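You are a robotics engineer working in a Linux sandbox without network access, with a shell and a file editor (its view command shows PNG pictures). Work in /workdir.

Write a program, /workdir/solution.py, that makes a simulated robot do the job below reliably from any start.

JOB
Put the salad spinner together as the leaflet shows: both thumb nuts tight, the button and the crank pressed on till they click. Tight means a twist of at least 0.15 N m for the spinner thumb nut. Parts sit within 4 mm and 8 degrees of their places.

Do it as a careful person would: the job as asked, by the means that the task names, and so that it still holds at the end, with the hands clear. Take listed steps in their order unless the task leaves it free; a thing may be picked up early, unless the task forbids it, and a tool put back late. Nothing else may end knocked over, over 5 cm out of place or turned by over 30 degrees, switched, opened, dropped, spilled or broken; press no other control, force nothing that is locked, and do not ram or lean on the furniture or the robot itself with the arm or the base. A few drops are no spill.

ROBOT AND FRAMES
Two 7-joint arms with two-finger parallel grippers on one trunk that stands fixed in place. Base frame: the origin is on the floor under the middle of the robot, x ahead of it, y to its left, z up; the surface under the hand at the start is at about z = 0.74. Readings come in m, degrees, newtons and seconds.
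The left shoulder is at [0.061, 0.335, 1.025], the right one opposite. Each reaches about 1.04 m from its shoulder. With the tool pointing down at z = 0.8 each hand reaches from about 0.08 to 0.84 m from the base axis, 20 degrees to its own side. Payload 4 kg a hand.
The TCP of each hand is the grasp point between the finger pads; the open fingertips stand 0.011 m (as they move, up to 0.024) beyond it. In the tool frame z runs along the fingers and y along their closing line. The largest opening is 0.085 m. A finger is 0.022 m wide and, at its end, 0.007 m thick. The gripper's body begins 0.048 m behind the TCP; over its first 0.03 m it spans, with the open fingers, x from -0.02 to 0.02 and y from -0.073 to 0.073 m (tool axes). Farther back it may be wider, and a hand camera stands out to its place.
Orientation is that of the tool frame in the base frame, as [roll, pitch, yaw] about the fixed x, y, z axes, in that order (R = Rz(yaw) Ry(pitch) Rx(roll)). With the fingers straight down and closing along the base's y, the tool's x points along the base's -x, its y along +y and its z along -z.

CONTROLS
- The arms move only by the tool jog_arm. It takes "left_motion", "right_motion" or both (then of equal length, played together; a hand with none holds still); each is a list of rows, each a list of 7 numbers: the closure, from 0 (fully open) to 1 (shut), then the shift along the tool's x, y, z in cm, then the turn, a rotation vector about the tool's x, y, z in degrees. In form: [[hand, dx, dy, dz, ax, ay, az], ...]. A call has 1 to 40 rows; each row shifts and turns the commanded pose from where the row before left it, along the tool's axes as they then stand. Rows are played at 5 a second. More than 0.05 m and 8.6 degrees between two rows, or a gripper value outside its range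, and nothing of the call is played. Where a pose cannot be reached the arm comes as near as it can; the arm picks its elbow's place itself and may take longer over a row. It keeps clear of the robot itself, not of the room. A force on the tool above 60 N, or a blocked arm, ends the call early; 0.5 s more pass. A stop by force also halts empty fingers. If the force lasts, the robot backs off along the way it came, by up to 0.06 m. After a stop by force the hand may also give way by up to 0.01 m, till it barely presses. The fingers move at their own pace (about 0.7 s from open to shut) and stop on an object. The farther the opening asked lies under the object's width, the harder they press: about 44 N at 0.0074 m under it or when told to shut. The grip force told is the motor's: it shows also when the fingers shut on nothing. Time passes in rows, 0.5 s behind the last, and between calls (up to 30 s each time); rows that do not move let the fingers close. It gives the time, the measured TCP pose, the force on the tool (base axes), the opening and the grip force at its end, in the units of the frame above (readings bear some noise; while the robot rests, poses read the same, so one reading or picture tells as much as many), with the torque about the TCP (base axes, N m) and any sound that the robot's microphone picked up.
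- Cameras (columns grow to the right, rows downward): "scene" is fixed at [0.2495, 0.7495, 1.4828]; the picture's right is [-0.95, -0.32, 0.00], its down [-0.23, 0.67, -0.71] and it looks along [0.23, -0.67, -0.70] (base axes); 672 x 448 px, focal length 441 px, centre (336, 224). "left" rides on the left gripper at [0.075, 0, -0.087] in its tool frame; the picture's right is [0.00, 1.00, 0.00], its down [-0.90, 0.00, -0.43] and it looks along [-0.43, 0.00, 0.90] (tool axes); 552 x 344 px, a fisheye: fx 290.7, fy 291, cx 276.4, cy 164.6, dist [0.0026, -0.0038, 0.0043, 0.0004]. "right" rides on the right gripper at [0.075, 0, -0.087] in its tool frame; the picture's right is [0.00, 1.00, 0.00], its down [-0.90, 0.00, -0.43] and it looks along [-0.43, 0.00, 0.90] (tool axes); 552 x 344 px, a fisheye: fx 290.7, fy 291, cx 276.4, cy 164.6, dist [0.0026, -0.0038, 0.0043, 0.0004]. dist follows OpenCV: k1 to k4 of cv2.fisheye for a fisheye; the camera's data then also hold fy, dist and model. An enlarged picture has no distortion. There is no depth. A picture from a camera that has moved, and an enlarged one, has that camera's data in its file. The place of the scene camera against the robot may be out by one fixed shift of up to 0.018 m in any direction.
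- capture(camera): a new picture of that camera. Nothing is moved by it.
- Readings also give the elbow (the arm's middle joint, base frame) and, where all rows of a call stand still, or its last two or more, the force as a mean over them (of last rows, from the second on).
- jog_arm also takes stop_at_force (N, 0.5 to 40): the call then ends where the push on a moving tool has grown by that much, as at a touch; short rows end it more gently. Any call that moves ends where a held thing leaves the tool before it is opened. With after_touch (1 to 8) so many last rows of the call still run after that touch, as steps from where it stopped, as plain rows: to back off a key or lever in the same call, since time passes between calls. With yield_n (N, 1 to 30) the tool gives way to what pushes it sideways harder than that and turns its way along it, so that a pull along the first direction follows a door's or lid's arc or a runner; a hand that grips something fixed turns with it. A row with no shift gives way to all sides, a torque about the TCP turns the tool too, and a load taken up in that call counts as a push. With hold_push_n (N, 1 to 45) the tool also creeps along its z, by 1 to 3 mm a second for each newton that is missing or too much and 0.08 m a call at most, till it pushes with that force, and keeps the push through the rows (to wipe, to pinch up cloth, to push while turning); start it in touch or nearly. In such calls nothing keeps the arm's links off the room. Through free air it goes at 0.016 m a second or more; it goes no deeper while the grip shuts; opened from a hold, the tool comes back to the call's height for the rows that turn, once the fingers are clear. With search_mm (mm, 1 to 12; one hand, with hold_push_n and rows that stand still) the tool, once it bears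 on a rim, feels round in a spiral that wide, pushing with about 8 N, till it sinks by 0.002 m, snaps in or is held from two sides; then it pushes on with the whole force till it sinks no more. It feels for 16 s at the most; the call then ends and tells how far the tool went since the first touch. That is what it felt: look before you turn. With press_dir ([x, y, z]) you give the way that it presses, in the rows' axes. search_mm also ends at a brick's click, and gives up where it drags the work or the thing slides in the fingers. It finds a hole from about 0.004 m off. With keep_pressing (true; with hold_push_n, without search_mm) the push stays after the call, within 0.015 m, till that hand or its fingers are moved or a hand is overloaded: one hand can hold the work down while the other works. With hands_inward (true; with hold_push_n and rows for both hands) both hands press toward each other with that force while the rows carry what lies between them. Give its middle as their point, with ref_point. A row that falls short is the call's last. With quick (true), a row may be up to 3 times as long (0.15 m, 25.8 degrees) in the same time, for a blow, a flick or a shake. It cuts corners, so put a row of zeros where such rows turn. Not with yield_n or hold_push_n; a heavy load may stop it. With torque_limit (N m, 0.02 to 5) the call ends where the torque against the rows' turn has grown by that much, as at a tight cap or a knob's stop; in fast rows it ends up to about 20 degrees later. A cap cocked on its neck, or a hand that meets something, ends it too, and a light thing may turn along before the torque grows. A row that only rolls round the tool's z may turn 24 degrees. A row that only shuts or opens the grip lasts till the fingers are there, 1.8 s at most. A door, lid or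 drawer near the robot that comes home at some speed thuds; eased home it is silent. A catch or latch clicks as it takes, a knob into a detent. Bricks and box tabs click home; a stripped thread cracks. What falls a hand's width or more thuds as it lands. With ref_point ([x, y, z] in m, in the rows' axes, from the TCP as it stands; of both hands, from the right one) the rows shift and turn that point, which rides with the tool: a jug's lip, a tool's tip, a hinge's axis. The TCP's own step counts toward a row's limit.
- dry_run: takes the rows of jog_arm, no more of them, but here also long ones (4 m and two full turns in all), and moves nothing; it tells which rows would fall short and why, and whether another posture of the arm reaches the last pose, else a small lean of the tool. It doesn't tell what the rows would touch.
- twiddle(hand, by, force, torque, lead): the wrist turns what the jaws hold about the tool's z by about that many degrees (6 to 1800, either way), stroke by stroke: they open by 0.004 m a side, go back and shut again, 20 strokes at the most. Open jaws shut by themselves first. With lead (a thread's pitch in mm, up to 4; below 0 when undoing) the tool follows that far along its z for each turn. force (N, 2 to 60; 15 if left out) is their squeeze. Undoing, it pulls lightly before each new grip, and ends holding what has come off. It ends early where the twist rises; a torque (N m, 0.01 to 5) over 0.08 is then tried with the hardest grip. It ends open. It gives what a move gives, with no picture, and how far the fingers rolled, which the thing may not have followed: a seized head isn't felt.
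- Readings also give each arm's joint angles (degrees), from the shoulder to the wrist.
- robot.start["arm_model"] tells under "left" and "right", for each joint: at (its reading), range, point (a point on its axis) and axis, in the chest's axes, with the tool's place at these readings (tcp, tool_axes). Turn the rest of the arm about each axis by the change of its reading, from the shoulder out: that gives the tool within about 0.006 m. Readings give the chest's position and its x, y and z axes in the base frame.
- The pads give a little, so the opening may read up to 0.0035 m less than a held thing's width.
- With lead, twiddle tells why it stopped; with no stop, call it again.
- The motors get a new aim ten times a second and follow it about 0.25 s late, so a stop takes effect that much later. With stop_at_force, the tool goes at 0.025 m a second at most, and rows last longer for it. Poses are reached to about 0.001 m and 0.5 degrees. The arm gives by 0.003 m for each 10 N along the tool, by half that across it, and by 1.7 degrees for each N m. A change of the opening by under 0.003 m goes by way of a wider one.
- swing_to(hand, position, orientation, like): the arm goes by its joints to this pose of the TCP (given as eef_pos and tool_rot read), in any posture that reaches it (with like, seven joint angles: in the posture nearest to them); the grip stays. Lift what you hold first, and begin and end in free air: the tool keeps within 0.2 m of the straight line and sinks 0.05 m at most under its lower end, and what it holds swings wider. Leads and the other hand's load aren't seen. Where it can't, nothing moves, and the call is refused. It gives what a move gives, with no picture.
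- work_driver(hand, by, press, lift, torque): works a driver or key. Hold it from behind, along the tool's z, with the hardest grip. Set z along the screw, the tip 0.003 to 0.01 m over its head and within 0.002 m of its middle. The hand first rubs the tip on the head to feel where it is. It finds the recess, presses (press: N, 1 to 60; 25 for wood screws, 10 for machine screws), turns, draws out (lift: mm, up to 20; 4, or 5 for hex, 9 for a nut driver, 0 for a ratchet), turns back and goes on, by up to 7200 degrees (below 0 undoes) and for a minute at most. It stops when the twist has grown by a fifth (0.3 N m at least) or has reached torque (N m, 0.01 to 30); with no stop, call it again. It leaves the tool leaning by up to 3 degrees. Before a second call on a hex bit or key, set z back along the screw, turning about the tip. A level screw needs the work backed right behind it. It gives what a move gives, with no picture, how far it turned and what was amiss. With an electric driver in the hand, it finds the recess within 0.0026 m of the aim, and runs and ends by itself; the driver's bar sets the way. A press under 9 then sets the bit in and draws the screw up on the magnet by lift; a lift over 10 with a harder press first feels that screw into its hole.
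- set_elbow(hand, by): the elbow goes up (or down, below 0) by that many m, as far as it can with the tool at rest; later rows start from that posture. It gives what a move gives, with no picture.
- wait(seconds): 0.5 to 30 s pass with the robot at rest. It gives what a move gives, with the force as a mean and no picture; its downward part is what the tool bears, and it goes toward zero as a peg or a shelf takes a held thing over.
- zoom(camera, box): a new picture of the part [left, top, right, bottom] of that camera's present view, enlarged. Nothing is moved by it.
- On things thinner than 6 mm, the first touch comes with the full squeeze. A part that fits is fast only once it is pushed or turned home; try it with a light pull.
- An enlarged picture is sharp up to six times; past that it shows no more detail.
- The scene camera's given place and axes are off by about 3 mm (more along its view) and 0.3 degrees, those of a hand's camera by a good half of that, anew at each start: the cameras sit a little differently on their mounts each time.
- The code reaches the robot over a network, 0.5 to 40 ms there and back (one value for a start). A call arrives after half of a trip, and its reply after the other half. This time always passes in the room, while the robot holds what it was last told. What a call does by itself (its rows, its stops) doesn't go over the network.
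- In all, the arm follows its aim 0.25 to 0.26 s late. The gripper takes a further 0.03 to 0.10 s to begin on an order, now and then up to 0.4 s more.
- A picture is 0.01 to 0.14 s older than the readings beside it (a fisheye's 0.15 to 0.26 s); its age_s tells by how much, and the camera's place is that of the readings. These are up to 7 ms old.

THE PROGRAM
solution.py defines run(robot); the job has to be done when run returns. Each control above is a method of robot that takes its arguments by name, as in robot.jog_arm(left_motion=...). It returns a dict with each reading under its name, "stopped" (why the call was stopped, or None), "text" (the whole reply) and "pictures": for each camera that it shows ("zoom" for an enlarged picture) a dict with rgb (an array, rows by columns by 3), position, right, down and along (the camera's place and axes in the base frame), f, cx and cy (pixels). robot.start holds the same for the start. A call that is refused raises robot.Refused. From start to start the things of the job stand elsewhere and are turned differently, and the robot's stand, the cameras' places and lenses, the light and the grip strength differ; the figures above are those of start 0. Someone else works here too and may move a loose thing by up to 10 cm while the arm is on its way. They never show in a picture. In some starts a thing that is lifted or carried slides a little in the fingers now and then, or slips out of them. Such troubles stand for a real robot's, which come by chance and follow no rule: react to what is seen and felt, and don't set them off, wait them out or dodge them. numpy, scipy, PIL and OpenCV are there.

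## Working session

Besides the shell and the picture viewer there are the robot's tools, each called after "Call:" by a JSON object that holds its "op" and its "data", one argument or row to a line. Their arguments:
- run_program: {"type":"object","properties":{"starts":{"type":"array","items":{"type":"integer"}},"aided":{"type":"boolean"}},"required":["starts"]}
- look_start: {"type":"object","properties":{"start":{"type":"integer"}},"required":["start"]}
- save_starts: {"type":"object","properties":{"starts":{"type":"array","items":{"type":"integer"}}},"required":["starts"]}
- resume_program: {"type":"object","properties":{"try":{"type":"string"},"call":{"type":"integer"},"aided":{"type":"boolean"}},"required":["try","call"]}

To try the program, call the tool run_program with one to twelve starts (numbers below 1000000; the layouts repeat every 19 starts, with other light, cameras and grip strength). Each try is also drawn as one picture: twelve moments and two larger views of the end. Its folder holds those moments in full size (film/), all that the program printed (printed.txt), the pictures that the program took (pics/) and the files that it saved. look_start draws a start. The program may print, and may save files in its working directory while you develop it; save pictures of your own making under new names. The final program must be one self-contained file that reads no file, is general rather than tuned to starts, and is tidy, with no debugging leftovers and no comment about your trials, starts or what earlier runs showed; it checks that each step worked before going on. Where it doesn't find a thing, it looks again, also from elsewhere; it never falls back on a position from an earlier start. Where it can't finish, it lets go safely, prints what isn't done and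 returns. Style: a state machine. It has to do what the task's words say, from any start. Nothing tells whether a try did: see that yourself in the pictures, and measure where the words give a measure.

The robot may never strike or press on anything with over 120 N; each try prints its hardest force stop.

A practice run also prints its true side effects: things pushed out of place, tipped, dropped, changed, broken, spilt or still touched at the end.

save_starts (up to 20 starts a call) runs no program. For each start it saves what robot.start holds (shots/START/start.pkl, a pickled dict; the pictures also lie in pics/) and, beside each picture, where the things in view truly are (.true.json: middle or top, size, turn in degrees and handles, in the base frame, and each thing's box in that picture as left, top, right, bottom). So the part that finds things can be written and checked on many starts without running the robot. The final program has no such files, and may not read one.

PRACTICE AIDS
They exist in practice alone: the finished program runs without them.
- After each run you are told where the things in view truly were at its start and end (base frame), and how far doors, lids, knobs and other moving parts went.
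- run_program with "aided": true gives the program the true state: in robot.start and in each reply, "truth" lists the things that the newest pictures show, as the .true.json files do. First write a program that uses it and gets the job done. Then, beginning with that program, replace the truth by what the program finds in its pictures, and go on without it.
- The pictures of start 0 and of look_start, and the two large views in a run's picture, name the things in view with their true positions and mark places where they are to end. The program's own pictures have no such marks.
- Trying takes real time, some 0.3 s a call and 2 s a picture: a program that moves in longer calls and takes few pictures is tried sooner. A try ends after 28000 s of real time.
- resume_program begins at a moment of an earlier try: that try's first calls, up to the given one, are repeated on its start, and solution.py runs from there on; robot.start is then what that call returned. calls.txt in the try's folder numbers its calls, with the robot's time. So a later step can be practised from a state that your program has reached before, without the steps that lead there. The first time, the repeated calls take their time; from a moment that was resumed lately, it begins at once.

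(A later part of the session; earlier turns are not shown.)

Call:
{"op": "run_program", "data": {
  "starts": [7,16,18,13,3,6,5,12,1,8],
  "aided": true
}}

```text
start 7: the program ran to its end; ended at 1467 s after 992 calls; force stops 0; side effects: none; picture: runs/019_start7/film.png
truly, at the start (base frame, m): spinner bowl middle [0.425, -0.131, 0.79], turned -94.0 degrees; pivot bush middle [0.292, -0.031, 0.748], turned 161.0 degrees; spinner basket middle [0.486, 0.296, 0.787], turned -25.0 degrees; drive disc middle [0.345, 0.089, 0.769], turned -90.0 degrees; spinner lid middle [0.481, -0.345, 0.771], turned -90.0 degrees; red pinion middle [0.558, -0.151, 0.748], turned -117.0 degrees; blue idler gear middle [0.359, -0.264, 0.756], turned 130.0 degrees; orange crank gear middle [0.371, -0.486, 0.768], turned 44.0 degrees; brake plunger middle [0.233, -0.248, 0.746], turned 90.0 degrees; gear cover middle [0.355, -0.371, 0.759], turned -90.0 degrees; spinner thumb nut middle [0.266, 0.253, 0.755], turned -108.0 degrees; spinner thumb nut middle [0.477, 0.148, 0.755], turned 7.0 degrees; brake button middle [0.269, 0.2, 0.755], turned -41.0 degrees; spinner crank middle [0.518, -0.629, 0.757], turned 120.0 degrees; grey salad spinner board middle [0.421, -0.395, 0.752], turned -90.0 degrees; white salad spinner board middle [0.421, 0.155, 0.744], turned -90.0 degrees
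truly, at the end (base frame, m): spinner bowl middle [0.421, -0.129, 0.79], turned -92.0 degrees; pivot bush middle [0.421, -0.129, 0.752], turned -166.0 degrees; spinner basket middle [0.421, -0.13, 0.786], turned -65.0 degrees; drive disc middle [0.421, -0.129, 0.84], turned -100.0 degrees; spinner lid middle [0.42, -0.129, 0.856], turned -92.0 degrees; red pinion middle [0.421, -0.129, 0.851], turned -14.0 degrees; blue idler gear middle [0.419, -0.151, 0.851], turned -103.0 degrees; orange crank gear middle [0.419, -0.183, 0.863], turned 90.0 degrees; brake plunger middle [0.421, -0.105, 0.861], turned -81.0 degrees; gear cover middle [0.421, -0.136, 0.855], turned -91.0 degrees; spinner thumb nut middle [0.437, -0.143, 0.874], turned -84.0 degrees; spinner thumb nut middle [0.423, -0.073, 0.874], turned 134.0 degrees; brake button middle [0.421, -0.105, 0.878], turned -124.0 degrees; spinner crank middle [0.397, -0.183, 0.893], turned -91.0 degrees; white salad spinner board middle [0.421, 0.155, 0.744], turned -90.0 degrees; grey salad spinner board middle [0.421, -0.395, 0.752], turned -90.0 degrees
The salad spinner is put together.
done 13 calls 992 cpu 230 7:find:annot be reached where it is 7:put_down 7:put_down

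start 16: the program ran to its end; ended at 1574 s after 1061 calls; force stops 0; side effects: none; picture: runs/019_start16/film.png
truly, at the start (base frame, m): spinner bowl middle [0.486, -0.067, 0.79], turned 82.0 degrees; pivot bush middle [0.601, 0.222, 0.748], turned 92.0 degrees; spinner basket middle [0.476, 0.39, 0.785], turned -72.0 degrees; drive disc middle [0.357, 0.181, 0.769], turned -85.0 degrees; spinner lid middle [0.491, -0.326, 0.771], turned 179.0 degrees; red pinion middle [0.341, -0.186, 0.752], turned -179.0 degrees; blue idler gear middle [0.254, -0.308, 0.754], turned 151.0 degrees; orange crank gear middle [0.259, -0.149, 0.76], turned 67.0 degrees; brake plunger middle [0.305, -0.57, 0.758], turned 33.0 degrees; gear cover middle [0.355, -0.321, 0.759], turned -90.0 degrees; spinner thumb nut middle [0.54, 0.24, 0.755], turned 159.0 degrees; spinner thumb nut middle [0.544, 0.174, 0.755], turned 30.0 degrees; brake button middle [0.269, 0.005, 0.747], turned -72.0 degrees; spinner crank middle [0.345, -0.551, 0.75], turned 56.0 degrees; grey salad spinner board middle [0.421, -0.345, 0.752], turned -90.0 degrees; white salad spinner board middle [0.417, 0.214, 0.744], turned -91.0 degrees
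truly, at the end (base frame, m): spinner bowl middle [0.487, -0.066, 0.79], turned 79.0 degrees; pivot bush middle [0.487, -0.066, 0.752], turned -30.0 degrees; spinner basket middle [0.487, -0.066, 0.786], turned -132.0 degrees; drive disc middle [0.486, -0.066, 0.84], turned -66.0 degrees; spinner lid middle [0.486, -0.066, 0.856], turned -90.0 degrees; red pinion middle [0.486, -0.066, 0.851], turned 74.0 degrees; blue idler gear middle [0.486, -0.088, 0.851], turned -164.0 degrees; orange crank gear middle [0.486, -0.12, 0.863], turned 47.0 degrees; brake plunger middle [0.486, -0.042, 0.861], turned 70.0 degrees; gear cover middle [0.486, -0.072, 0.855], turned -89.0 degrees; spinner thumb nut middle [0.486, -0.01, 0.874], turned -78.0 degrees; spinner thumb nut middle [0.503, -0.079, 0.874], turned 155.0 degrees; brake button middle [0.486, -0.042, 0.878], turned -74.0 degrees; spinner crank middle [0.465, -0.12, 0.892], turned -89.0 degrees; grey salad spinner board middle [0.421, -0.345, 0.752], turned -90.0 degrees; white salad spinner board middle [0.417, 0.214, 0.744], turned -91.0 degrees
The salad spinner is put together.
done 13 calls 1061 cpu 254 0:put_down 0:put_down 5:put_down 12:put_down 12:put_down 12:put_down

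start 18: the program ran to its end; ended at 1499 s after 1050 calls; force stops 0; side effects: none; picture: runs/019_start18/film.png
truly, at the start (base frame, m): spinner bowl middle [0.441, 0.018, 0.79], turned -90.0 degrees; pivot bush middle [0.401, 0.506, 0.748], turned -10.0 degrees; spinner basket middle [0.547, 0.404, 0.787], turned 57.0 degrees; drive disc middle [0.328, 0.213, 0.769], turned 180.0 degrees; spinner lid middle [0.481, -0.195, 0.771], turned -90.0 degrees; red pinion middle [0.362, -0.118, 0.756], turned 130.0 degrees; blue idler gear middle [0.353, -0.187, 0.756], turned -18.0 degrees; orange crank gear middle [0.46, -0.386, 0.768], turned 103.0 degrees; brake plunger middle [0.227, -0.385, 0.758], turned 58.0 degrees; gear cover middle [0.332, -0.404, 0.758], turned -167.0 degrees; spinner thumb nut middle [0.358, 0.383, 0.755], turned -94.0 degrees; spinner thumb nut middle [0.264, 0.034, 0.747], turned 67.0 degrees; brake button middle [0.348, 0.493, 0.747], turned 152.0 degrees; spinner crank middle [0.526, -0.402, 0.761], turned -31.0 degrees; grey salad spinner board middle [0.421, -0.245, 0.752], turned -90.0 degrees; white salad spinner board middle [0.421, 0.305, 0.744], turned -90.0 degrees
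truly, at the end (base frame, m): spinner bowl middle [0.441, 0.02, 0.79], turned -90.0 degrees; pivot bush middle [0.441, 0.02, 0.752], turned -73.0 degrees; spinner basket middle [0.442, 0.02, 0.786], turned 12.0 degrees; drive disc middle [0.441, 0.02, 0.84], turned 167.0 degrees; spinner lid middle [0.44, 0.02, 0.856], turned -90.0 degrees; red pinion middle [0.441, 0.021, 0.851], turned -95.0 degrees; blue idler gear middle [0.44, -0.002, 0.851], turned -30.0 degrees; orange crank gear middle [0.441, -0.034, 0.863], turned 151.0 degrees; brake plunger middle [0.441, 0.044, 0.861], turned 166.0 degrees; gear cover middle [0.441, 0.013, 0.855], turned -90.0 degrees; spinner thumb nut middle [0.44, 0.076, 0.874], turned 22.0 degrees; spinner thumb nut middle [0.457, 0.007, 0.874], turned -150.0 degrees; brake button middle [0.441, 0.044, 0.878], turned 63.0 degrees; spinner crank middle [0.419, -0.034, 0.892], turned -90.0 degrees; white salad spinner board middle [0.421, 0.305, 0.744], turned -90.0 degrees; grey salad spinner board middle [0.421, -0.245, 0.752], turned -90.0 degrees
The salad spinner is put together.
done 13 calls 1050 cpu 239 5:take: well on the blue idler gear 5:take: well on the blue idler gear 7:fit:r does not go into its place 7:put_down 8:take:er is no longer where it was 8:search

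start 13: the program ran to its end; ended at 1815 s after 1205 calls; force stops 0; side effects: none; picture: runs/019_start13/film.png
truly, at the start (base frame, m): spinner bowl middle [0.48, -0.077, 0.79], turned -4.0 degrees; pivot bush middle [0.642, 0.169, 0.756], turned -29.0 degrees; spinner basket middle [0.616, 0.336, 0.787], turned -50.0 degrees; drive disc middle [0.445, 0.139, 0.769], turned -90.0 degrees; spinner lid middle [0.581, -0.295, 0.771], turned -90.0 degrees; red pinion middle [0.511, -0.478, 0.756], turned -112.0 degrees; blue idler gear middle [0.338, -0.449, 0.748], turned -144.0 degrees; orange crank gear middle [0.652, -0.423, 0.768], turned -150.0 degrees; brake plunger middle [0.368, -0.526, 0.746], turned 3.0 degrees; gear cover middle [0.455, -0.321, 0.759], turned -90.0 degrees; spinner thumb nut middle [0.383, 0.271, 0.755], turned -41.0 degrees; spinner thumb nut middle [0.638, 0.082, 0.755], turned -63.0 degrees; brake button middle [0.431, 0.346, 0.755], turned 18.0 degrees; spinner crank middle [0.575, -0.523, 0.75], turned 171.0 degrees; grey salad spinner board middle [0.521, -0.345, 0.752], turned -90.0 degrees; white salad spinner board middle [0.521, 0.205, 0.744], turned -90.0 degrees
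truly, at the end (base frame, m): spinner bowl middle [0.479, -0.08, 0.79], turned -6.0 degrees; pivot bush middle [0.479, -0.08, 0.752], turned -54.0 degrees; spinner basket middle [0.478, -0.08, 0.786], turned -88.0 degrees; drive disc middle [0.478, -0.081, 0.84], turned -100.0 degrees; spinner lid middle [0.479, -0.08, 0.856], turned -92.0 degrees; red pinion middle [0.478, -0.081, 0.851], turned 36.0 degrees; blue idler gear middle [0.478, -0.102, 0.851], turned -60.0 degrees; orange crank gear middle [0.478, -0.134, 0.863], turned -106.0 degrees; brake plunger middle [0.48, -0.057, 0.861], turned -35.0 degrees; gear cover middle [0.479, -0.087, 0.855], turned -91.0 degrees; spinner thumb nut middle [0.496, -0.094, 0.874], turned 151.0 degrees; spinner thumb nut middle [0.481, -0.024, 0.874], turned 74.0 degrees; brake button middle [0.48, -0.057, 0.878], turned -54.0 degrees; spinner crank middle [0.456, -0.133, 0.892], turned -92.0 degrees; white salad spinner board middle [0.521, 0.205, 0.744], turned -90.0 degrees; grey salad spinner board middle [0.521, -0.345, 0.752], turned -90.0 degrees
The salad spinner is put together.
done 13 calls 1205 cpu 298 7:take:er is no longer where it was 7:search 7:put_down 7:put_down 7:put_down 7:put_down 12:put_down 12:put_down:t arm was stopped on its way 12:put_down 12:recover:k slipped out of the fingers 12:search 12:put_down 12:put_down

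start 3: the program ran to its end; ended at 1509 s after 997 calls; force stops 0; side effects: none; picture: runs/019_start3/film.png
truly, at the start (base frame, m): spinner bowl middle [0.544, 0.027, 0.79], turned 175.0 degrees; pivot bush middle [0.3, 0.462, 0.748], turned 54.0 degrees; spinner basket middle [0.609, 0.449, 0.787], turned -123.0 degrees; drive disc middle [0.395, 0.239, 0.769], turned -90.0 degrees; spinner lid middle [0.531, -0.195, 0.771], turned -90.0 degrees; red pinion middle [0.301, -0.331, 0.752], turned -100.0 degrees; blue idler gear middle [0.323, -0.047, 0.748], turned 137.0 degrees; orange crank gear middle [0.537, -0.432, 0.76], turned 179.0 degrees; brake plunger middle [0.338, -0.404, 0.758], turned 105.0 degrees; gear cover middle [0.405, -0.221, 0.759], turned -90.0 degrees; spinner thumb nut middle [0.52, 0.196, 0.755], turned 73.0 degrees; spinner thumb nut middle [0.282, 0.18, 0.747], turned -153.0 degrees; brake button middle [0.349, 0.348, 0.755], turned -106.0 degrees; spinner crank middle [0.534, -0.387, 0.758], turned 146.0 degrees; white salad spinner board middle [0.471, 0.305, 0.744], turned -90.0 degrees; grey salad spinner board middle [0.471, -0.245, 0.752], turned -90.0 degrees
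truly, at the end (base frame, m): spinner bowl middle [0.542, 0.029, 0.79], turned 176.0 degrees; pivot bush middle [0.543, 0.03, 0.752], turned -112.0 degrees; spinner basket middle [0.542, 0.03, 0.786], turned -164.0 degrees; drive disc middle [0.542, 0.03, 0.84], turned -100.0 degrees; spinner lid middle [0.542, 0.029, 0.856], turned -93.0 degrees; red pinion middle [0.542, 0.029, 0.851], turned -147.0 degrees; blue idler gear middle [0.541, 0.007, 0.851], turned 141.0 degrees; orange crank gear middle [0.539, -0.025, 0.863], turned -139.0 degrees; brake plunger middle [0.544, 0.053, 0.861], turned -97.0 degrees; gear cover middle [0.542, 0.022, 0.855], turned -93.0 degrees; spinner thumb nut middle [0.545, 0.085, 0.874], turned -150.0 degrees; spinner thumb nut middle [0.558, 0.015, 0.874], turned 37.0 degrees; brake button middle [0.544, 0.053, 0.878], turned -179.0 degrees; spinner crank middle [0.517, -0.022, 0.892], turned -97.0 degrees; white salad spinner board middle [0.471, 0.305, 0.744], turned -90.0 degrees; grey salad spinner board middle [0.471, -0.245, 0.752], turned -90.0 degrees
The salad spinner is put together.
done 13 calls 997 cpu 250 0:put_down 4:put_down 12:put_down 12:put_down

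start 6: the program ran to its end; ended at 1963 s after 1465 calls; force stops 0; side effects: none; picture: runs/019_start6/film.png
truly, at the start (base frame, m): spinner bowl middle [0.513, -0.028, 0.79], turned -84.0 degrees; pivot bush middle [0.58, 0.089, 0.748], turned -1.0 degrees; spinner basket middle [0.401, 0.443, 0.784], turned 117.0 degrees; drive disc middle [0.349, 0.204, 0.769], turned -176.0 degrees; spinner lid middle [0.531, -0.245, 0.771], turned -90.0 degrees; red pinion middle [0.324, -0.07, 0.748], turned -49.0 degrees; blue idler gear middle [0.418, -0.452, 0.754], turned 30.0 degrees; orange crank gear middle [0.292, -0.25, 0.764], turned 70.0 degrees; brake plunger middle [0.387, -0.149, 0.766], turned 52.0 degrees; gear cover middle [0.405, -0.271, 0.759], turned -90.0 degrees; spinner thumb nut middle [0.341, 0.01, 0.747], turned -137.0 degrees; spinner thumb nut middle [0.619, 0.099, 0.752], turned -16.0 degrees; brake button middle [0.547, 0.291, 0.755], turned -120.0 degrees; spinner crank middle [0.496, -0.507, 0.757], turned 149.0 degrees; grey salad spinner board middle [0.471, -0.295, 0.752], turned -90.0 degrees; white salad spinner board middle [0.471, 0.255, 0.744], turned -90.0 degrees
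truly, at the end (base frame, m): spinner bowl middle [0.513, -0.027, 0.79], turned -85.0 degrees; spinner basket middle [0.513, -0.027, 0.786], turned 49.0 degrees; spinner lid middle [0.513, -0.027, 0.856], turned -90.0 degrees; orange crank gear middle [0.513, -0.082, 0.863], turned 57.0 degrees; brake plunger middle [0.513, -0.003, 0.861], turned 111.0 degrees; gear cover middle [0.514, -0.034, 0.855], turned -90.0 degrees; spinner thumb nut middle [0.53, -0.04, 0.874], turned -4.0 degrees; spinner thumb nut middle [0.513, 0.029, 0.874], turned 29.0 degrees; brake button middle [0.513, -0.003, 0.878], turned -172.0 degrees; spinner crank middle [0.491, -0.081, 0.892], turned -91.0 degrees; white salad spinner board middle [0.471, 0.255, 0.744], turned -90.0 degrees; grey salad spinner board middle [0.471, -0.295, 0.752], turned -90.0 degrees
The salad spinner is put together.
done 13 calls 1465 cpu 296 0:search 0:search 0:find:t arm was stopped on its way 0:find:t arm was stopped on its way 0:search 0:search 0:find:annot be reached where it is 0:find:annot be reached where it is 0:put_down 0:put_down 9:fit:t arm was stopped on its way 9:put_down 10:search

start 5: the program ran to its end; ended at 1690 s after 1140 calls; force stops 0; side effects: none; picture: runs/019_start5/film.png
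truly, at the start (base frame, m): spinner bowl middle [0.507, -0.018, 0.79], turned -80.0 degrees; pivot bush middle [0.622, 0.211, 0.756], turned 178.0 degrees; spinner basket middle [0.459, 0.389, 0.787], turned -47.0 degrees; drive disc middle [0.395, 0.189, 0.769], turned -90.0 degrees; spinner lid middle [0.473, -0.26, 0.771], turned -79.0 degrees; red pinion middle [0.317, -0.217, 0.756], turned 170.0 degrees; blue idler gear middle [0.471, -0.444, 0.756], turned -64.0 degrees; orange crank gear middle [0.363, -0.062, 0.76], turned 33.0 degrees; brake plunger middle [0.294, -0.289, 0.758], turned 66.0 degrees; gear cover middle [0.36, -0.474, 0.756], turned 143.0 degrees; spinner thumb nut middle [0.583, 0.111, 0.755], turned 171.0 degrees; spinner thumb nut middle [0.35, 0.02, 0.747], turned 133.0 degrees; brake button middle [0.326, 0.362, 0.755], turned 23.0 degrees; spinner crank middle [0.55, -0.469, 0.75], turned -144.0 degrees; grey salad spinner board middle [0.471, -0.295, 0.752], turned -90.0 degrees; white salad spinner board middle [0.471, 0.255, 0.744], turned -90.0 degrees
truly, at the end (base frame, m): spinner bowl middle [0.503, -0.015, 0.79], turned -80.0 degrees; spinner basket middle [0.503, -0.015, 0.786], turned -87.0 degrees; drive disc middle [0.503, -0.015, 0.84], turned -111.0 degrees; spinner lid middle [0.503, -0.015, 0.856], turned -93.0 degrees; red pinion middle [0.503, -0.015, 0.851], turned 105.0 degrees; blue idler gear middle [0.502, -0.037, 0.851], turned 2.0 degrees; orange crank gear middle [0.5, -0.069, 0.863], turned 20.0 degrees; gear cover middle [0.504, -0.022, 0.855], turned -93.0 degrees; spinner thumb nut middle [0.519, -0.029, 0.874], turned -136.0 degrees; spinner thumb nut middle [0.506, 0.041, 0.874], turned -55.0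 degrees; brake button middle [0.505, 0.009, 0.878], turned -47.0 degrees; spinner crank middle [0.479, -0.068, 0.892], turned -92.0 degrees; white salad spinner board middle [0.471, 0.255, 0.744], turned -90.0 degrees; grey salad spinner board middle [0.471, -0.295, 0.752], turned -90.0 degrees
The salad spinner is put together.
done 13 calls 1140 cpu 327 3:carry:t arm was stopped on its way 3:recover:d slipped out of the fingers 6:take:ar is no longer where it was 6:search 12:put_down 12:put_down:t arm was stopped on its way 12:put_down 12:recover:k slipped out of the fingers 12:put_down:t arm was stopped on its way 12:put_down 12:recover:k slipped out of the fingers 12:carry:t arm was stopped on its way 12:recover:k slipped out of the fingers 12:put_down

start 12: the program ran to its end; ended at 1417 s after 951 calls; force stops 0; side effects: none; picture: runs/019_start12/film.png
truly, at the start (base frame, m): spinner bowl middle [0.431, -0.031, 0.79], turned 176.0 degrees; pivot bush middle [0.23, 0.342, 0.748], turned 130.0 degrees; spinner basket middle [0.517, 0.388, 0.787], turned 147.0 degrees; drive disc middle [0.307, 0.222, 0.769], turned -81.0 degrees; spinner lid middle [0.48, -0.25, 0.771], turned -91.0 degrees; red pinion middle [0.417, -0.444, 0.756], turned 174.0 degrees; blue idler gear middle [0.296, -0.038, 0.748], turned 46.0 degrees; orange crank gear middle [0.279, 0.022, 0.76], turned -128.0 degrees; brake plunger middle [0.512, -0.405, 0.766], turned 35.0 degrees; gear cover middle [0.282, -0.179, 0.759], turned -97.0 degrees; spinner thumb nut middle [0.553, 0.194, 0.755], turned 21.0 degrees; spinner thumb nut middle [0.567, 0.045, 0.747], turned 16.0 degrees; brake button middle [0.386, 0.371, 0.755], turned 108.0 degrees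; spinner crank middle [0.333, -0.399, 0.765], turned -139.0 degrees; white salad spinner board middle [0.421, 0.255, 0.744], turned -90.0 degrees; grey salad spinner board middle [0.419, -0.3, 0.752], turned -91.0 degrees
truly, at the end (base frame, m): spinner bowl middle [0.428, -0.03, 0.79], turned 173.0 degrees; pivot bush middle [0.428, -0.03, 0.752], turned 106.0 degrees; spinner basket middle [0.429, -0.03, 0.786], turned 101.0 degrees; drive disc middle [0.429, -0.03, 0.84], turned -112.0 degrees; spinner lid middle [0.428, -0.03, 0.856], turned -86.0 degrees; red pinion middle [0.429, -0.029, 0.851], turned 166.0 degrees; blue idler gear middle [0.429, -0.052, 0.851], turned -36.0 degrees; orange crank gear middle [0.432, -0.084, 0.863], turned -101.0 degrees; brake plunger middle [0.426, -0.006, 0.861], turned 119.0 degrees; gear cover middle [0.429, -0.037, 0.855], turned -86.0 degrees; spinner thumb nut middle [0.424, 0.026, 0.874], turned 153.0 degrees; spinner thumb nut middle [0.446, -0.042, 0.874], turned 60.0 degrees; brake button middle [0.426, -0.006, 0.878], turned 48.0 degrees; spinner crank middle [0.41, -0.087, 0.892], turned -82.0 degrees; white salad spinner board middle [0.421, 0.255, 0.744], turned -90.0 degrees; grey salad spinner board middle [0.419, -0.3, 0.752], turned -91.0 degrees
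The salad spinner is put together.
done 13 calls 951 cpu 222 0:put_down 12:fit:nk sits badly in the fingers 12:put_down

start 1: the program ran to its end; ended at 256 s after 243 calls; force stops 0; side effects: none; picture: runs/019_start1/film.png
truly, at the start (base frame, m): spinner bowl middle [0.588, -0.072, 0.79], turned -95.0 degrees; pivot bush middle [0.586, 0.133, 0.756], turned -96.0 degrees; spinner basket middle [0.713, 0.303, 0.787], turned -158.0 degrees; drive disc middle [0.485, 0.132, 0.769], turned -90.0 degrees; spinner lid middle [0.63, -0.287, 0.771], turned -89.0 degrees; red pinion middle [0.465, -0.049, 0.748], turned -151.0 degrees; blue idler gear middle [0.657, -0.407, 0.756], turned -158.0 degrees; orange crank gear middle [0.421, -0.113, 0.76], turned -34.0 degrees; brake plunger middle [0.694, -0.608, 0.758], turned 161.0 degrees; gear cover middle [0.461, -0.468, 0.759], turned 32.0 degrees; spinner thumb nut middle [0.419, 0.004, 0.747], turned -117.0 degrees; spinner thumb nut middle [0.689, 0.103, 0.755], turned -19.0 degrees; brake button middle [0.665, 0.435, 0.747], turned 138.0 degrees; spinner crank middle [0.41, -0.197, 0.761], turned -86.0 degrees; grey salad spinner board middle [0.57, -0.338, 0.752], turned -89.0 degrees; white salad spinner board middle [0.561, 0.198, 0.744], turned -90.0 degrees
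truly, at the end (base frame, m): spinner bowl middle [0.588, -0.072, 0.79], turned -95.0 degrees; pivot bush middle [0.586, 0.133, 0.756], turned -96.0 degrees; spinner basket middle [0.713, 0.303, 0.787], turned -158.0 degrees; drive disc middle [0.485, 0.132, 0.769], turned -90.0 degrees; spinner lid middle [0.63, -0.287, 0.771], turned -89.0 degrees; red pinion middle [0.465, -0.049, 0.748], turned -151.0 degrees; blue idler gear middle [0.657, -0.407, 0.756], turned -158.0 degrees; orange crank gear middle [0.421, -0.113, 0.76], turned -34.0 degrees; brake plunger middle [0.694, -0.608, 0.758], turned 161.0 degrees; gear cover middle [0.461, -0.468, 0.759], turned 32.0 degrees; spinner thumb nut middle [0.419, 0.004, 0.747], turned -117.0 degrees; spinner thumb nut middle [0.689, 0.103, 0.755], turned -19.0 degrees; brake button middle [0.665, 0.435, 0.747], turned 138.0 degrees; spinner crank middle [0.41, -0.197, 0.761], turned -86.0 degrees; grey salad spinner board middle [0.57, -0.338, 0.752], turned -89.0 degrees; white salad spinner board middle [0.561, 0.198, 0.744], turned -90.0 degrees
Stopped: the right arm was stopped on its way
Not done: pivot bush, basket, drive disc, lid, red pinion, blue idler gear, orange crank gear, brake plunger, gear cover, thumb nut, thumb nut, brake button, crank
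done 0 calls 243 cpu 10 0:survey:t arm was stopped on its way 0:survey:t arm was stopped on its way 0:survey:t arm was stopped on its way 0:survey:t arm was stopped on its way 0:survey:t arm was stopped on its way 0:survey:t arm was stopped on its way 0:survey:t arm was stopped on its way 0:survey:t arm was stopped on its way 0:survey:t arm was stopped on its way

start 8: the program ran to its end; ended at 1460 s after 973 calls; force stops 0; side effects: none; picture: runs/019_start8/film.png
truly, at the start (base frame, m): spinner bowl middle [0.519, -0.115, 0.79], turned -96.0 degrees; pivot bush middle [0.422, 0.223, 0.756], turned 21.0 degrees; spinner basket middle [0.538, 0.297, 0.787], turned -170.0 degrees; drive disc middle [0.421, 0.113, 0.769], turned -90.0 degrees; spinner lid middle [0.581, -0.345, 0.771], turned -90.0 degrees; red pinion middle [0.456, -0.633, 0.748], turned -77.0 degrees; blue idler gear middle [0.372, -0.09, 0.748], turned 108.0 degrees; orange crank gear middle [0.352, -0.147, 0.76], turned -164.0 degrees; brake plunger middle [0.461, -0.567, 0.746], turned -179.0 degrees; gear cover middle [0.455, -0.371, 0.759], turned -90.0 degrees; spinner thumb nut middle [0.556, 0.115, 0.755], turned -178.0 degrees; spinner thumb nut middle [0.648, -0.088, 0.747], turned 39.0 degrees; brake button middle [0.418, 0.358, 0.747], turned 109.0 degrees; spinner crank middle [0.572, -0.501, 0.766], turned -63.0 degrees; white salad spinner board middle [0.521, 0.155, 0.744], turned -90.0 degrees; grey salad spinner board middle [0.521, -0.395, 0.752], turned -90.0 degrees
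truly, at the end (base frame, m): spinner bowl middle [0.52, -0.117, 0.79], turned -97.0 degrees; pivot bush middle [0.52, -0.117, 0.752], turned -13.0 degrees; spinner basket middle [0.52, -0.117, 0.786], turned 153.0 degrees; drive disc middle [0.52, -0.117, 0.84], turned -96.0 degrees; spinner lid middle [0.52, -0.117, 0.856], turned -90.0 degrees; red pinion middle [0.52, -0.117, 0.851], turned -97.0 degrees; blue idler gear middle [0.52, -0.139, 0.851], turned 32.0 degrees; orange crank gear middle [0.52, -0.171, 0.863], turned 166.0 degrees; brake plunger middle [0.52, -0.093, 0.861], turned -132.0 degrees; gear cover middle [0.52, -0.124, 0.855], turned -88.0 degrees; spinner thumb nut middle [0.537, -0.13, 0.874], turned -107.0 degrees; spinner thumb nut middle [0.52, -0.061, 0.874], turned -157.0 degrees; brake button middle [0.52, -0.093, 0.878], turned -179.0 degrees; spinner crank middle [0.499, -0.171, 0.893], turned -89.0 degrees; white salad spinner board middle [0.521, 0.155, 0.744], turned -90.0 degrees; grey salad spinner board middle [0.521, -0.395, 0.752], turned -90.0 degrees
The salad spinner is put together.
done 13 calls 973 cpu 231 7:put_down 7:put_down 7:put_down 7:put_down
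```

```bash
cd /workdir/dev; head -60 ../runs/019_start1/log.txt | cut -c1-330
```

```text
== 0 pivot bush survey call 0
  #1 2s r set_ by=0.3 [ 488.8 -237.3 1051.9] yaw0.0 [ 0.1 -0.1] F [-0.6  0.2 -0.2] Mz-0.02 gap84.9/0N j7 159 el [ 20 -35 142] right hand out of reach, approached as far as the arm can: row 1
  #2 4s l jog_6  [ 441.8  188.9 1051.8] yaw45.1 [-0.1 -0.1] F [ 0.  -0.3 -0.4] Mz-0.01 gap85.1/0N j7 107 el [ 17  34 143] 
  #3 6s l jog_6  [ 441.5  253.1 1054.7] yaw90.1 [-0.1 -0. ] F [-0.1  0.7 -0.6] Mz-0.01 gap85.1/0N j7 75 el [ 15  34 144] 
  #4 7s l jog_6  [ 441.2  316.5 1058.5] yaw135.1 [0.1 0.1] F [0.  0.2 0.2] Mz0.00 gap85.1/0N j7 41 el [ 14  34 144] 
  #5 9s l jog_6  [ 440.7  379.2 1060.6] yaw-179.9 [-0.2  0.2] F [-0.2  0.2 -0.1] Mz0.03 gap85.1/0N j7 8 el [ 14  35 144] 
  #6 11s r jog_7  [ 452.7 -266.2 1054.4] yaw-50.5 [-0.  -0.1] F [ 0.8  0.  -0.6] Mz0.00 gap84.9/0N j7 116 el [ 16 -35 143] 
  #7 13s r jog_6  [ 421.4 -290.5 1054.8] yaw-93.7 [-0.  -0.1] F [0.  0.1 0.7] Mz-0.01 gap84.9/0N j7 78 el [ 12 -34 144] 
  #8 14s r jog_6  [ 391.6 -315.1 1058.3] yaw-136.7 [ 0.1 -0.1] F [-0.2 -0.8  0.7] Mz0.00 gap84.9/0N j7 40 el [  9 -33 144] 
  #9 16s r jog_6  [ 359.8 -340.6 1060.4] yaw180.0 [ 0. -0.] F [-0.1 -0.8 -0.1] Mz-0.02 gap84.9/0N j7 2 el [  5 -34 144] 
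  #10 17s r wait seco=0.5 [ 359.8 -340.6 1059.9] yaw-179.9 [ 0. -0.] F [-0.1 -0.4  0.1] Mz-0.01 gap84.9/0N j7 2 el [  6 -34 145] 
  #11 capture r 
  #12 18s r jog_4  [ 479.3 -340.1 1057.9] yaw-179.9 [-0.2 -2.7] F [-1.1  0.7  0.5] Mz-0.05 gap84.9/0N j7 1 el [ 16 -34 143] 
  #13 20s r wait seco=0.5 [ 479.2 -340.2 1057.9] yaw-179.9 [-0.1 -2.8] F [-0.1  1.1 -0.2] Mz-0.02 gap84.9/0N j7 1 el [ 16 -34 143] 
  #14 capture r 
  #15 21s r jog_4  [ 608.9 -340.2 1060.9] yaw-179.8 [  0.1 -14.5] F [0.1 0.1 0.2] Mz-0.01 gap84.9/0N j7 0 el [ 22 -35 141] 
  #16 22s r wait seco=0.5 [ 608.8 -340.7 1062. ] yaw-179.8 [  0.1 -14.8] F [-0.2  0.1  0.4] Mz-0.05 gap84.9/0N j7 1 el [ 22 -34 141] 
  #17 capture r 
  #18 23s r jog_4  [ 610.5 -201.1 1060.2] yaw179.9 [ -0.  -15.3] F [ 0.4 -0.4 -0.6] Mz-0.01 gap84.9/0N j7 -18 el [ 23 -30 141] 
  #19 25s r jog_3  [ 610.3  -98.6 1060.3] yaw180.0 [ -0.  -15.1] F [-1.1  0.2  0. ] Mz0.02 gap84.9/0N j7 -29 el [ 25 -25 139] 
  #20 26s r wait seco=0.5 [ 610.2  -99.1 1060.5] yaw-180.0 [  0.1 -15.1] F [ 0.9 -0.2  0. ] Mz0.00 gap84.9/0N j7 -29 el [ 25 -25 139] 
  #21 capture r 
  #22 27s r jog_4  [ 479.6 -100.3 1058.9] yaw-180.0 [ 0.2 -3. ] F [ 0.5  0.1 -0.5] Mz-0.01 gap84.9/0N j7 -32 el [ 20 -27 142] 
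  #23 28s r wait seco=0.5 [ 480.2 -100.5 1059.1] yaw-180.0 [ 0.2 -2.9] F [-0.8  0.5  0.2] Mz-0.02 gap84.9/0N j7 -32 el [ 20 -27 141] 
  #24 capture r 
  #25 30s r jog_4  [ 360.2 -101.  1060.3] yaw180.0 [-0.  -0.2] F [-0.9  0.   0.6] Mz0.00 gap84.9/0N j7 -39 el [ 12 -30 144] 
  #26 31s r wait seco=0.5 [ 360.7 -101.2 1060.1] yaw179.9 [-0.1  0. ] F [0.7 1.  1.3] Mz0.01 gap84.9/0N j7 -39 el [ 13 -30 144] 
  #27 capture r 
    sightings drive disc [('0.95', array([483. , 136.1, 762.3]))]
    sightings lid [('0.95', array([ 627.6, -288.9,  774.2]))]
  #28 33s r jog_5  [ 490.9 -174.6 1042.4] yaw146.5 [-9.6 -5.4] F [ 0.5 -0.4  0. ] Mz-0.01 gap84.9/0N j7 -63 el [ 19 -27 142] 
  #29 34s r jog_4  [ 596.6 -232.5 1029.3] yaw119.5 [-17.3  -9.7] F [ 0.  -0.2 -0.1] Mz0.02 gap84.9/0N j7 -82 el [ 25 -24 139] 
  #30 35s r wait seco=0.5 [ 596.5 -231.8 1029.3] yaw119.7 [-17.3  -9.9] F [ 0.  -0.6  0.2] Mz-0.01 gap84.9/0N j7 -82 el [ 25 -24 139] 
  #31 zoom r box=[190, 28, 364, 202]
  #32 37s r jog_5  [ 641.5 -257.6 1039.8] yaw152.2 [-9.1 -1.2] F [ 0.  -0.5 -0.2] Mz0.03 gap84.9/0N j7 -39 el [ 33 -28 134] 
  #33 38s r jog_5  [ 682.2 -280.3 1037. ] yaw-179.7 [-1.7  6.4] F [0.1 0.1 0.4] Mz0.04 gap84.9/0N j7 -5 el [ 42 -31 123] right hand out of reach, approached as far as the arm can: row 5 (row 5: joint 6 at its end (1 is at the shoulder); short by 0.009 m and 5.0 degrees)
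   TROUBLE 0 survey the right arm was stopped on its way
== 0 pivot bush recover call 33
== 0 pivot bush survey call 33
  #34 40s r jog_5  [ 503.5 -309.  1048.7] yaw-179.9 [-0.9  3.3] F [ 0.1  0.2 -0.7] Mz0.01 gap84.9/0N j7 -3 el [ 22 -33 141] 
  #35 42s r jog_5  [ 331.8 -340.  1062. ] yaw179.8 [-0.  -0.2] F [ 0.3 -0.1  0. ] Mz0.00 gap84.9/0N j7 2 el [  2 -33 144] 
  #36 43s r wait seco=0.5 [ 332.  -340.  1062.2] yaw179.8 [-0.1  0. ] F [0.1 0.5 0.2] Mz-0.02 gap84.9/0N j7 2 el [  3 -33 145] 
  #37 capture r 
  #38 44s r jog_4  [ 450.  -339.9 1058.4] yaw179.8 [-0.2 -2.4] F [1.  0.5 0. ] Mz-0.01 gap84.9/0N j7 1 el [ 13 -34 144] 
  #39 45s r wait seco=0.5 [ 449.2 -340.  1058.6] yaw179.8 [-0.2 -2.6] F [-0.4  0.4  0.6] Mz-0.02 gap84.9/0N j7 1 el [ 13 -34 144] 
  #40 capture r 
  #41 47s r jog_4  [ 579.5 -339.3 1061.7] yaw179.8 [  0.  -14.9] F [-1.2  0.2  0.1] Mz0.01 gap84.9/0N j7 2 el [ 19 -34 142] 
  #42 48s r wait seco=0.5 [ 579.2 -339.1 1061.6] yaw179.8 [  0.  -15.1] F [-0.5 -0.4  0.4] Mz-0.02 gap84.9/0N j7 2 el [ 19 -34 142] 
  #43 capture r 
  #44 49s r jog_4  [ 576.6 -202.2 1059.7] yaw-179.9 [  0.  -15.1] F [-0.8  0.4 -0.3] Mz0.02 gap84.9/0N j7 -18 el [ 20 -29 142] 
  #45 50s r jog_3  [ 582.  -100.8 1061.7] yaw-179.9 [ -0.1 -15.1] F [0.8 0.  0.9] Mz-0.02 gap84.9/0N j7 -30 el [ 23 -25 140] 
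  #46 51s r wait seco=0.5 [ 581.9 -100.6 1061.5] yaw-179.9 [  0.1 -15.1] F [ 0.7 -0.4 -0.1] Mz-0.01 gap84.9/0N j7 -30 el [ 23 -26 140] 
  #47 capture r 
  #48 53s r jog_4  [ 449.  -100.2 1060.4] yaw-179.8 [-0.1 -3.2] F [-0.9  0.2 -0.4] Mz0.01 gap84.9/0N j7 -33 el [ 18 -27 142] 
  #49 54s r wait seco=0.5 [ 449.7 -100.2 1060.2] yaw-179.8 [-0.1 -3.1] F [-0.7 -0.1 -0.2] Mz-0.02 gap84.9/0N j7 -33 el [ 18 -27 142] 
  #50 capture r 
  #51 55s r jog_4  [ 331.  -99. 1058.] yaw179.7 [-0.  -0.2] F [-0.4 -1.   0.5] Mz0.03 gap84.9/0N j7 -42 el [ 11 -31 144] 
  #52 56s r wait seco=0.5 [ 331.   -99.  1058.1] yaw179.7 [-0.  -0.2] F [0.3 0.2 0.3] Mz0.02 gap84.9/0N j7 -42 el [ 11 -31 144] 
  #53 capture r 
    sightings drive disc [('0.95', array([482.3, 135.2, 764.5]))]
```

```bash
cd /workdir/runs; grep -n -B1 "TROUBLE" 019_start*/log.txt | grep -v "^019_start1/" | grep -v '^--' | cut -c1-400
```

```text
019_start12/log.txt-1170-    best_fit[gauge_held] q0.49 crank c[409.5 -83.9 923.5] foot901.2 tilt2.2 yaw-173.5 | err [-1.5  0.1  0.8] true tilt 1 yaw -86.0
019_start12/log.txt:1171:   TROUBLE 12 fit the crank sits badly in the fingers
019_start13/log.txt-567-    best_fit[take] q0.00 brake plunger c[ 368.  -527.1  745.9] foot745.8 tilt89.6 yaw2.8 | err [ 2.  62.9  1.3] true tilt 90 yaw 2.0
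019_start13/log.txt:568:   TROUBLE 7 take the brake plunger is no longer where it was
019_start13/log.txt-1406-  #1084 1618s r jog_5  [ 647.1 -333.4  812.8] yaw122.2 [-61.6  -8.2] F [ 0.1  0.9 -0.6] Mz0.02 gap0.0/23N j7 -98 el [ 37  -7 115] stopped in row 5 (right hand): the held thing left the tool; the commanded pose is now the measured one
019_start13/log.txt:1407:   TROUBLE 12 put_down the right arm was stopped on its way
019_start13/log.txt-1408-== 12 crank recover call 1084
019_start13/log.txt:1409:   TROUBLE 12 recover the crank slipped out of the fingers
019_start18/log.txt-404-  #296 414s r jog_1  [ 347.8 -191.   778.6] yaw-153.3 [-4.   8.1] F [0.3 0.3 0.1] Mz0.00 gap22.7/42N j7 6 el [ 27 -22 137] 
019_start18/log.txt:405:   TROUBLE 5 take the fingers did not close well on the blue idler gear
019_start18/log.txt-437-  #319 443s r jog_1  [ 349.7 -188.7  778.6] yaw177.9 [0.2 8.4] F [0.6 0.1 0.4] Mz0.01 gap22.8/42N j7 -6 el [ 26 -20 137] 
019_start18/log.txt:438:   TROUBLE 5 take the fingers did not close well on the blue idler gear
019_start18/log.txt-678-  #510 676s r jog_1  [444.8  49.  898.1] yaw-91.1 [-18.4   0.1] F [ 0.  -0.1  0.1] Mz0.00 gap8.2/42N j7 39 el [ 25  -7 130] 
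019_start18/log.txt:679:   TROUBLE 7 fit the brake plunger does not go into its place
019_start18/log.txt-771-    best_fit[take] q0.26 gear cover c[ 332.2 -405.9  754.7] foot743.6 tilt9.1 yaw-167.5 | err [ 7.2 58.1 -3.8] true tilt 0 yaw -168.0
019_start18/log.txt:772:   TROUBLE 8 take the gear cover is no longer where it was
019_start5/log.txt-394-  #293 384s r jog_4  [ 507.8 -162.5  914.4] yaw-174.7 [0.2 0.3] F [ 0.3  3.4 -0.3] Mz0.05 gap0.0/33N j7 -30 el [ 29 -32 138] stopped in row 2 (right hand): the held thing left the tool; the commanded pose is now the measured one
019_start5/log.txt:395:   TROUBLE 3 carry the right arm was stopped on its way
019_start5/log.txt-396-== 3 lid recover call 293
019_start5/log.txt:397:   TROUBLE 3 recover the lid slipped out of the fingers
019_start5/log.txt-586-    best_fit[take] q0.00 orange crank gear c[363.5 -63.  760.8] foot740.8 tilt0.5 yaw13.7 | err [-30.5  48.    0.6] true tilt 0 yaw 33.0
019_start5/log.txt:587:   TROUBLE 6 take the orange crank gear is no longer where it was
019_start5/log.txt-1301-  #988 1423s r jog_6  [ 555.9 -297.1  813.6] yaw-151.1 [-42.7   7.5] F [0.6 0.2 0. ] Mz-0.06 gap0.0/30N j7 -2 el [ 36 -12 124] stopped in row 6 (right hand): the held thing left the tool; the commanded pose is now the measured one
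019_start5/log.txt:1302:   TROUBLE 12 put_down the right arm was stopped on its way
019_start5/log.txt-1303-== 12 crank recover call 988
019_start5/log.txt:1304:   TROUBLE 12 recover the crank slipped out of the fingers
019_start5/log.txt-1352-  #1022 1477s r jog_5  [ 566.8 -320.3  812.6] yaw129.5 [-55.1  11.9] F [0.4 0.2 0.8] Mz0.01 gap0.0/33N j7 -76 el [ 37  -9 118] stopped in row 3 (right hand): the held thing left the tool; the commanded pose is now the measured one
019_start5/log.txt:1353:   TROUBLE 12 put_down the right arm was stopped on its way
019_start5/log.txt-1354-== 12 crank recover call 1022
019_start5/log.txt:1355:   TROUBLE 12 recover the crank slipped out of the fingers
019_start5/log.txt-1401-  #1056 1556s r jog_6  [ 488.7 -248.6  850.4] yaw-92.3 [-0.8  1.6] F [-0.2  0.7 -0.1] Mz-0.04 gap0.0/32N j7 78 el [ 28 -29 138] stopped in row 6 (right hand): the held thing left the tool; the commanded pose is now the measured one
019_start5/log.txt:1402:   TROUBLE 12 carry the right arm was stopped on its way
019_start5/log.txt-1403-== 12 crank recover call 1056
019_start5/log.txt:1404:   TROUBLE 12 recover the crank slipped out of the fingers
019_start6/log.txt-151-  #115 165s r jog_5  [ 128.8 -358.1 1038.4] yaw179.7 [ 0. -0.] F [ 0.9 -0.3 -0.4] Mz0.02 gap85.1/0N j7 14 el [-18 -29 137] right hand out of reach, approached as far as the arm can: row 5 (row 5: the arm would meet the robot's body; short by 0.012 m and 0.0 degrees)
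019_start6/log.txt:152:   TROUBLE 0 find the right arm was stopped on its way
019_start6/log.txt-168-  #127 181s r jog_5  [ 132.  -359.6 1039.3] yaw179.9 [ 0.1 -0.2] F [0.1 0.3 0.6] Mz0.04 gap85.1/0N j7 25 el [-16 -23 137] right hand out of reach, approached as far as the arm can: row 5 (row 5: the arm would meet the robot's body; short by 0.014 m and 0.0 degrees)
019_start6/log.txt:169:   TROUBLE 0 find the right arm was stopped on its way
019_start6/log.txt-327-    plan_turning None 13.9s
019_start6/log.txt:328:   TROUBLE 0 find the pivot bush cannot be reached where it is
019_start6/log.txt-352-    plan_turning None 9.6s
019_start6/log.txt:353:   TROUBLE 0 find the pivot bush cannot be reached where it is
019_start6/log.txt-1007-  #744 1070s l jog_19 stop=7 [512.8  25.  927.5] yaw134.5 [20.  20.9] F [-0.2  0.  -0.1] Mz-0.01 gap24.8/21N j7 11 el [ 37  11 121] left hand out of reach, approached as far as the arm can: row 9 (row 9: joint 6 at its end (1 is at the shoulder); short by 0.001 m and 6.0 degrees)
019_start6/log.txt:1008:   TROUBLE 9 fit the left arm was stopped on its way
019_start7/log.txt-511-    plan_turning None 4.5s
019_start7/log.txt:512:   TROUBLE 7 find the brake plunger cannot be reached where it is
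```

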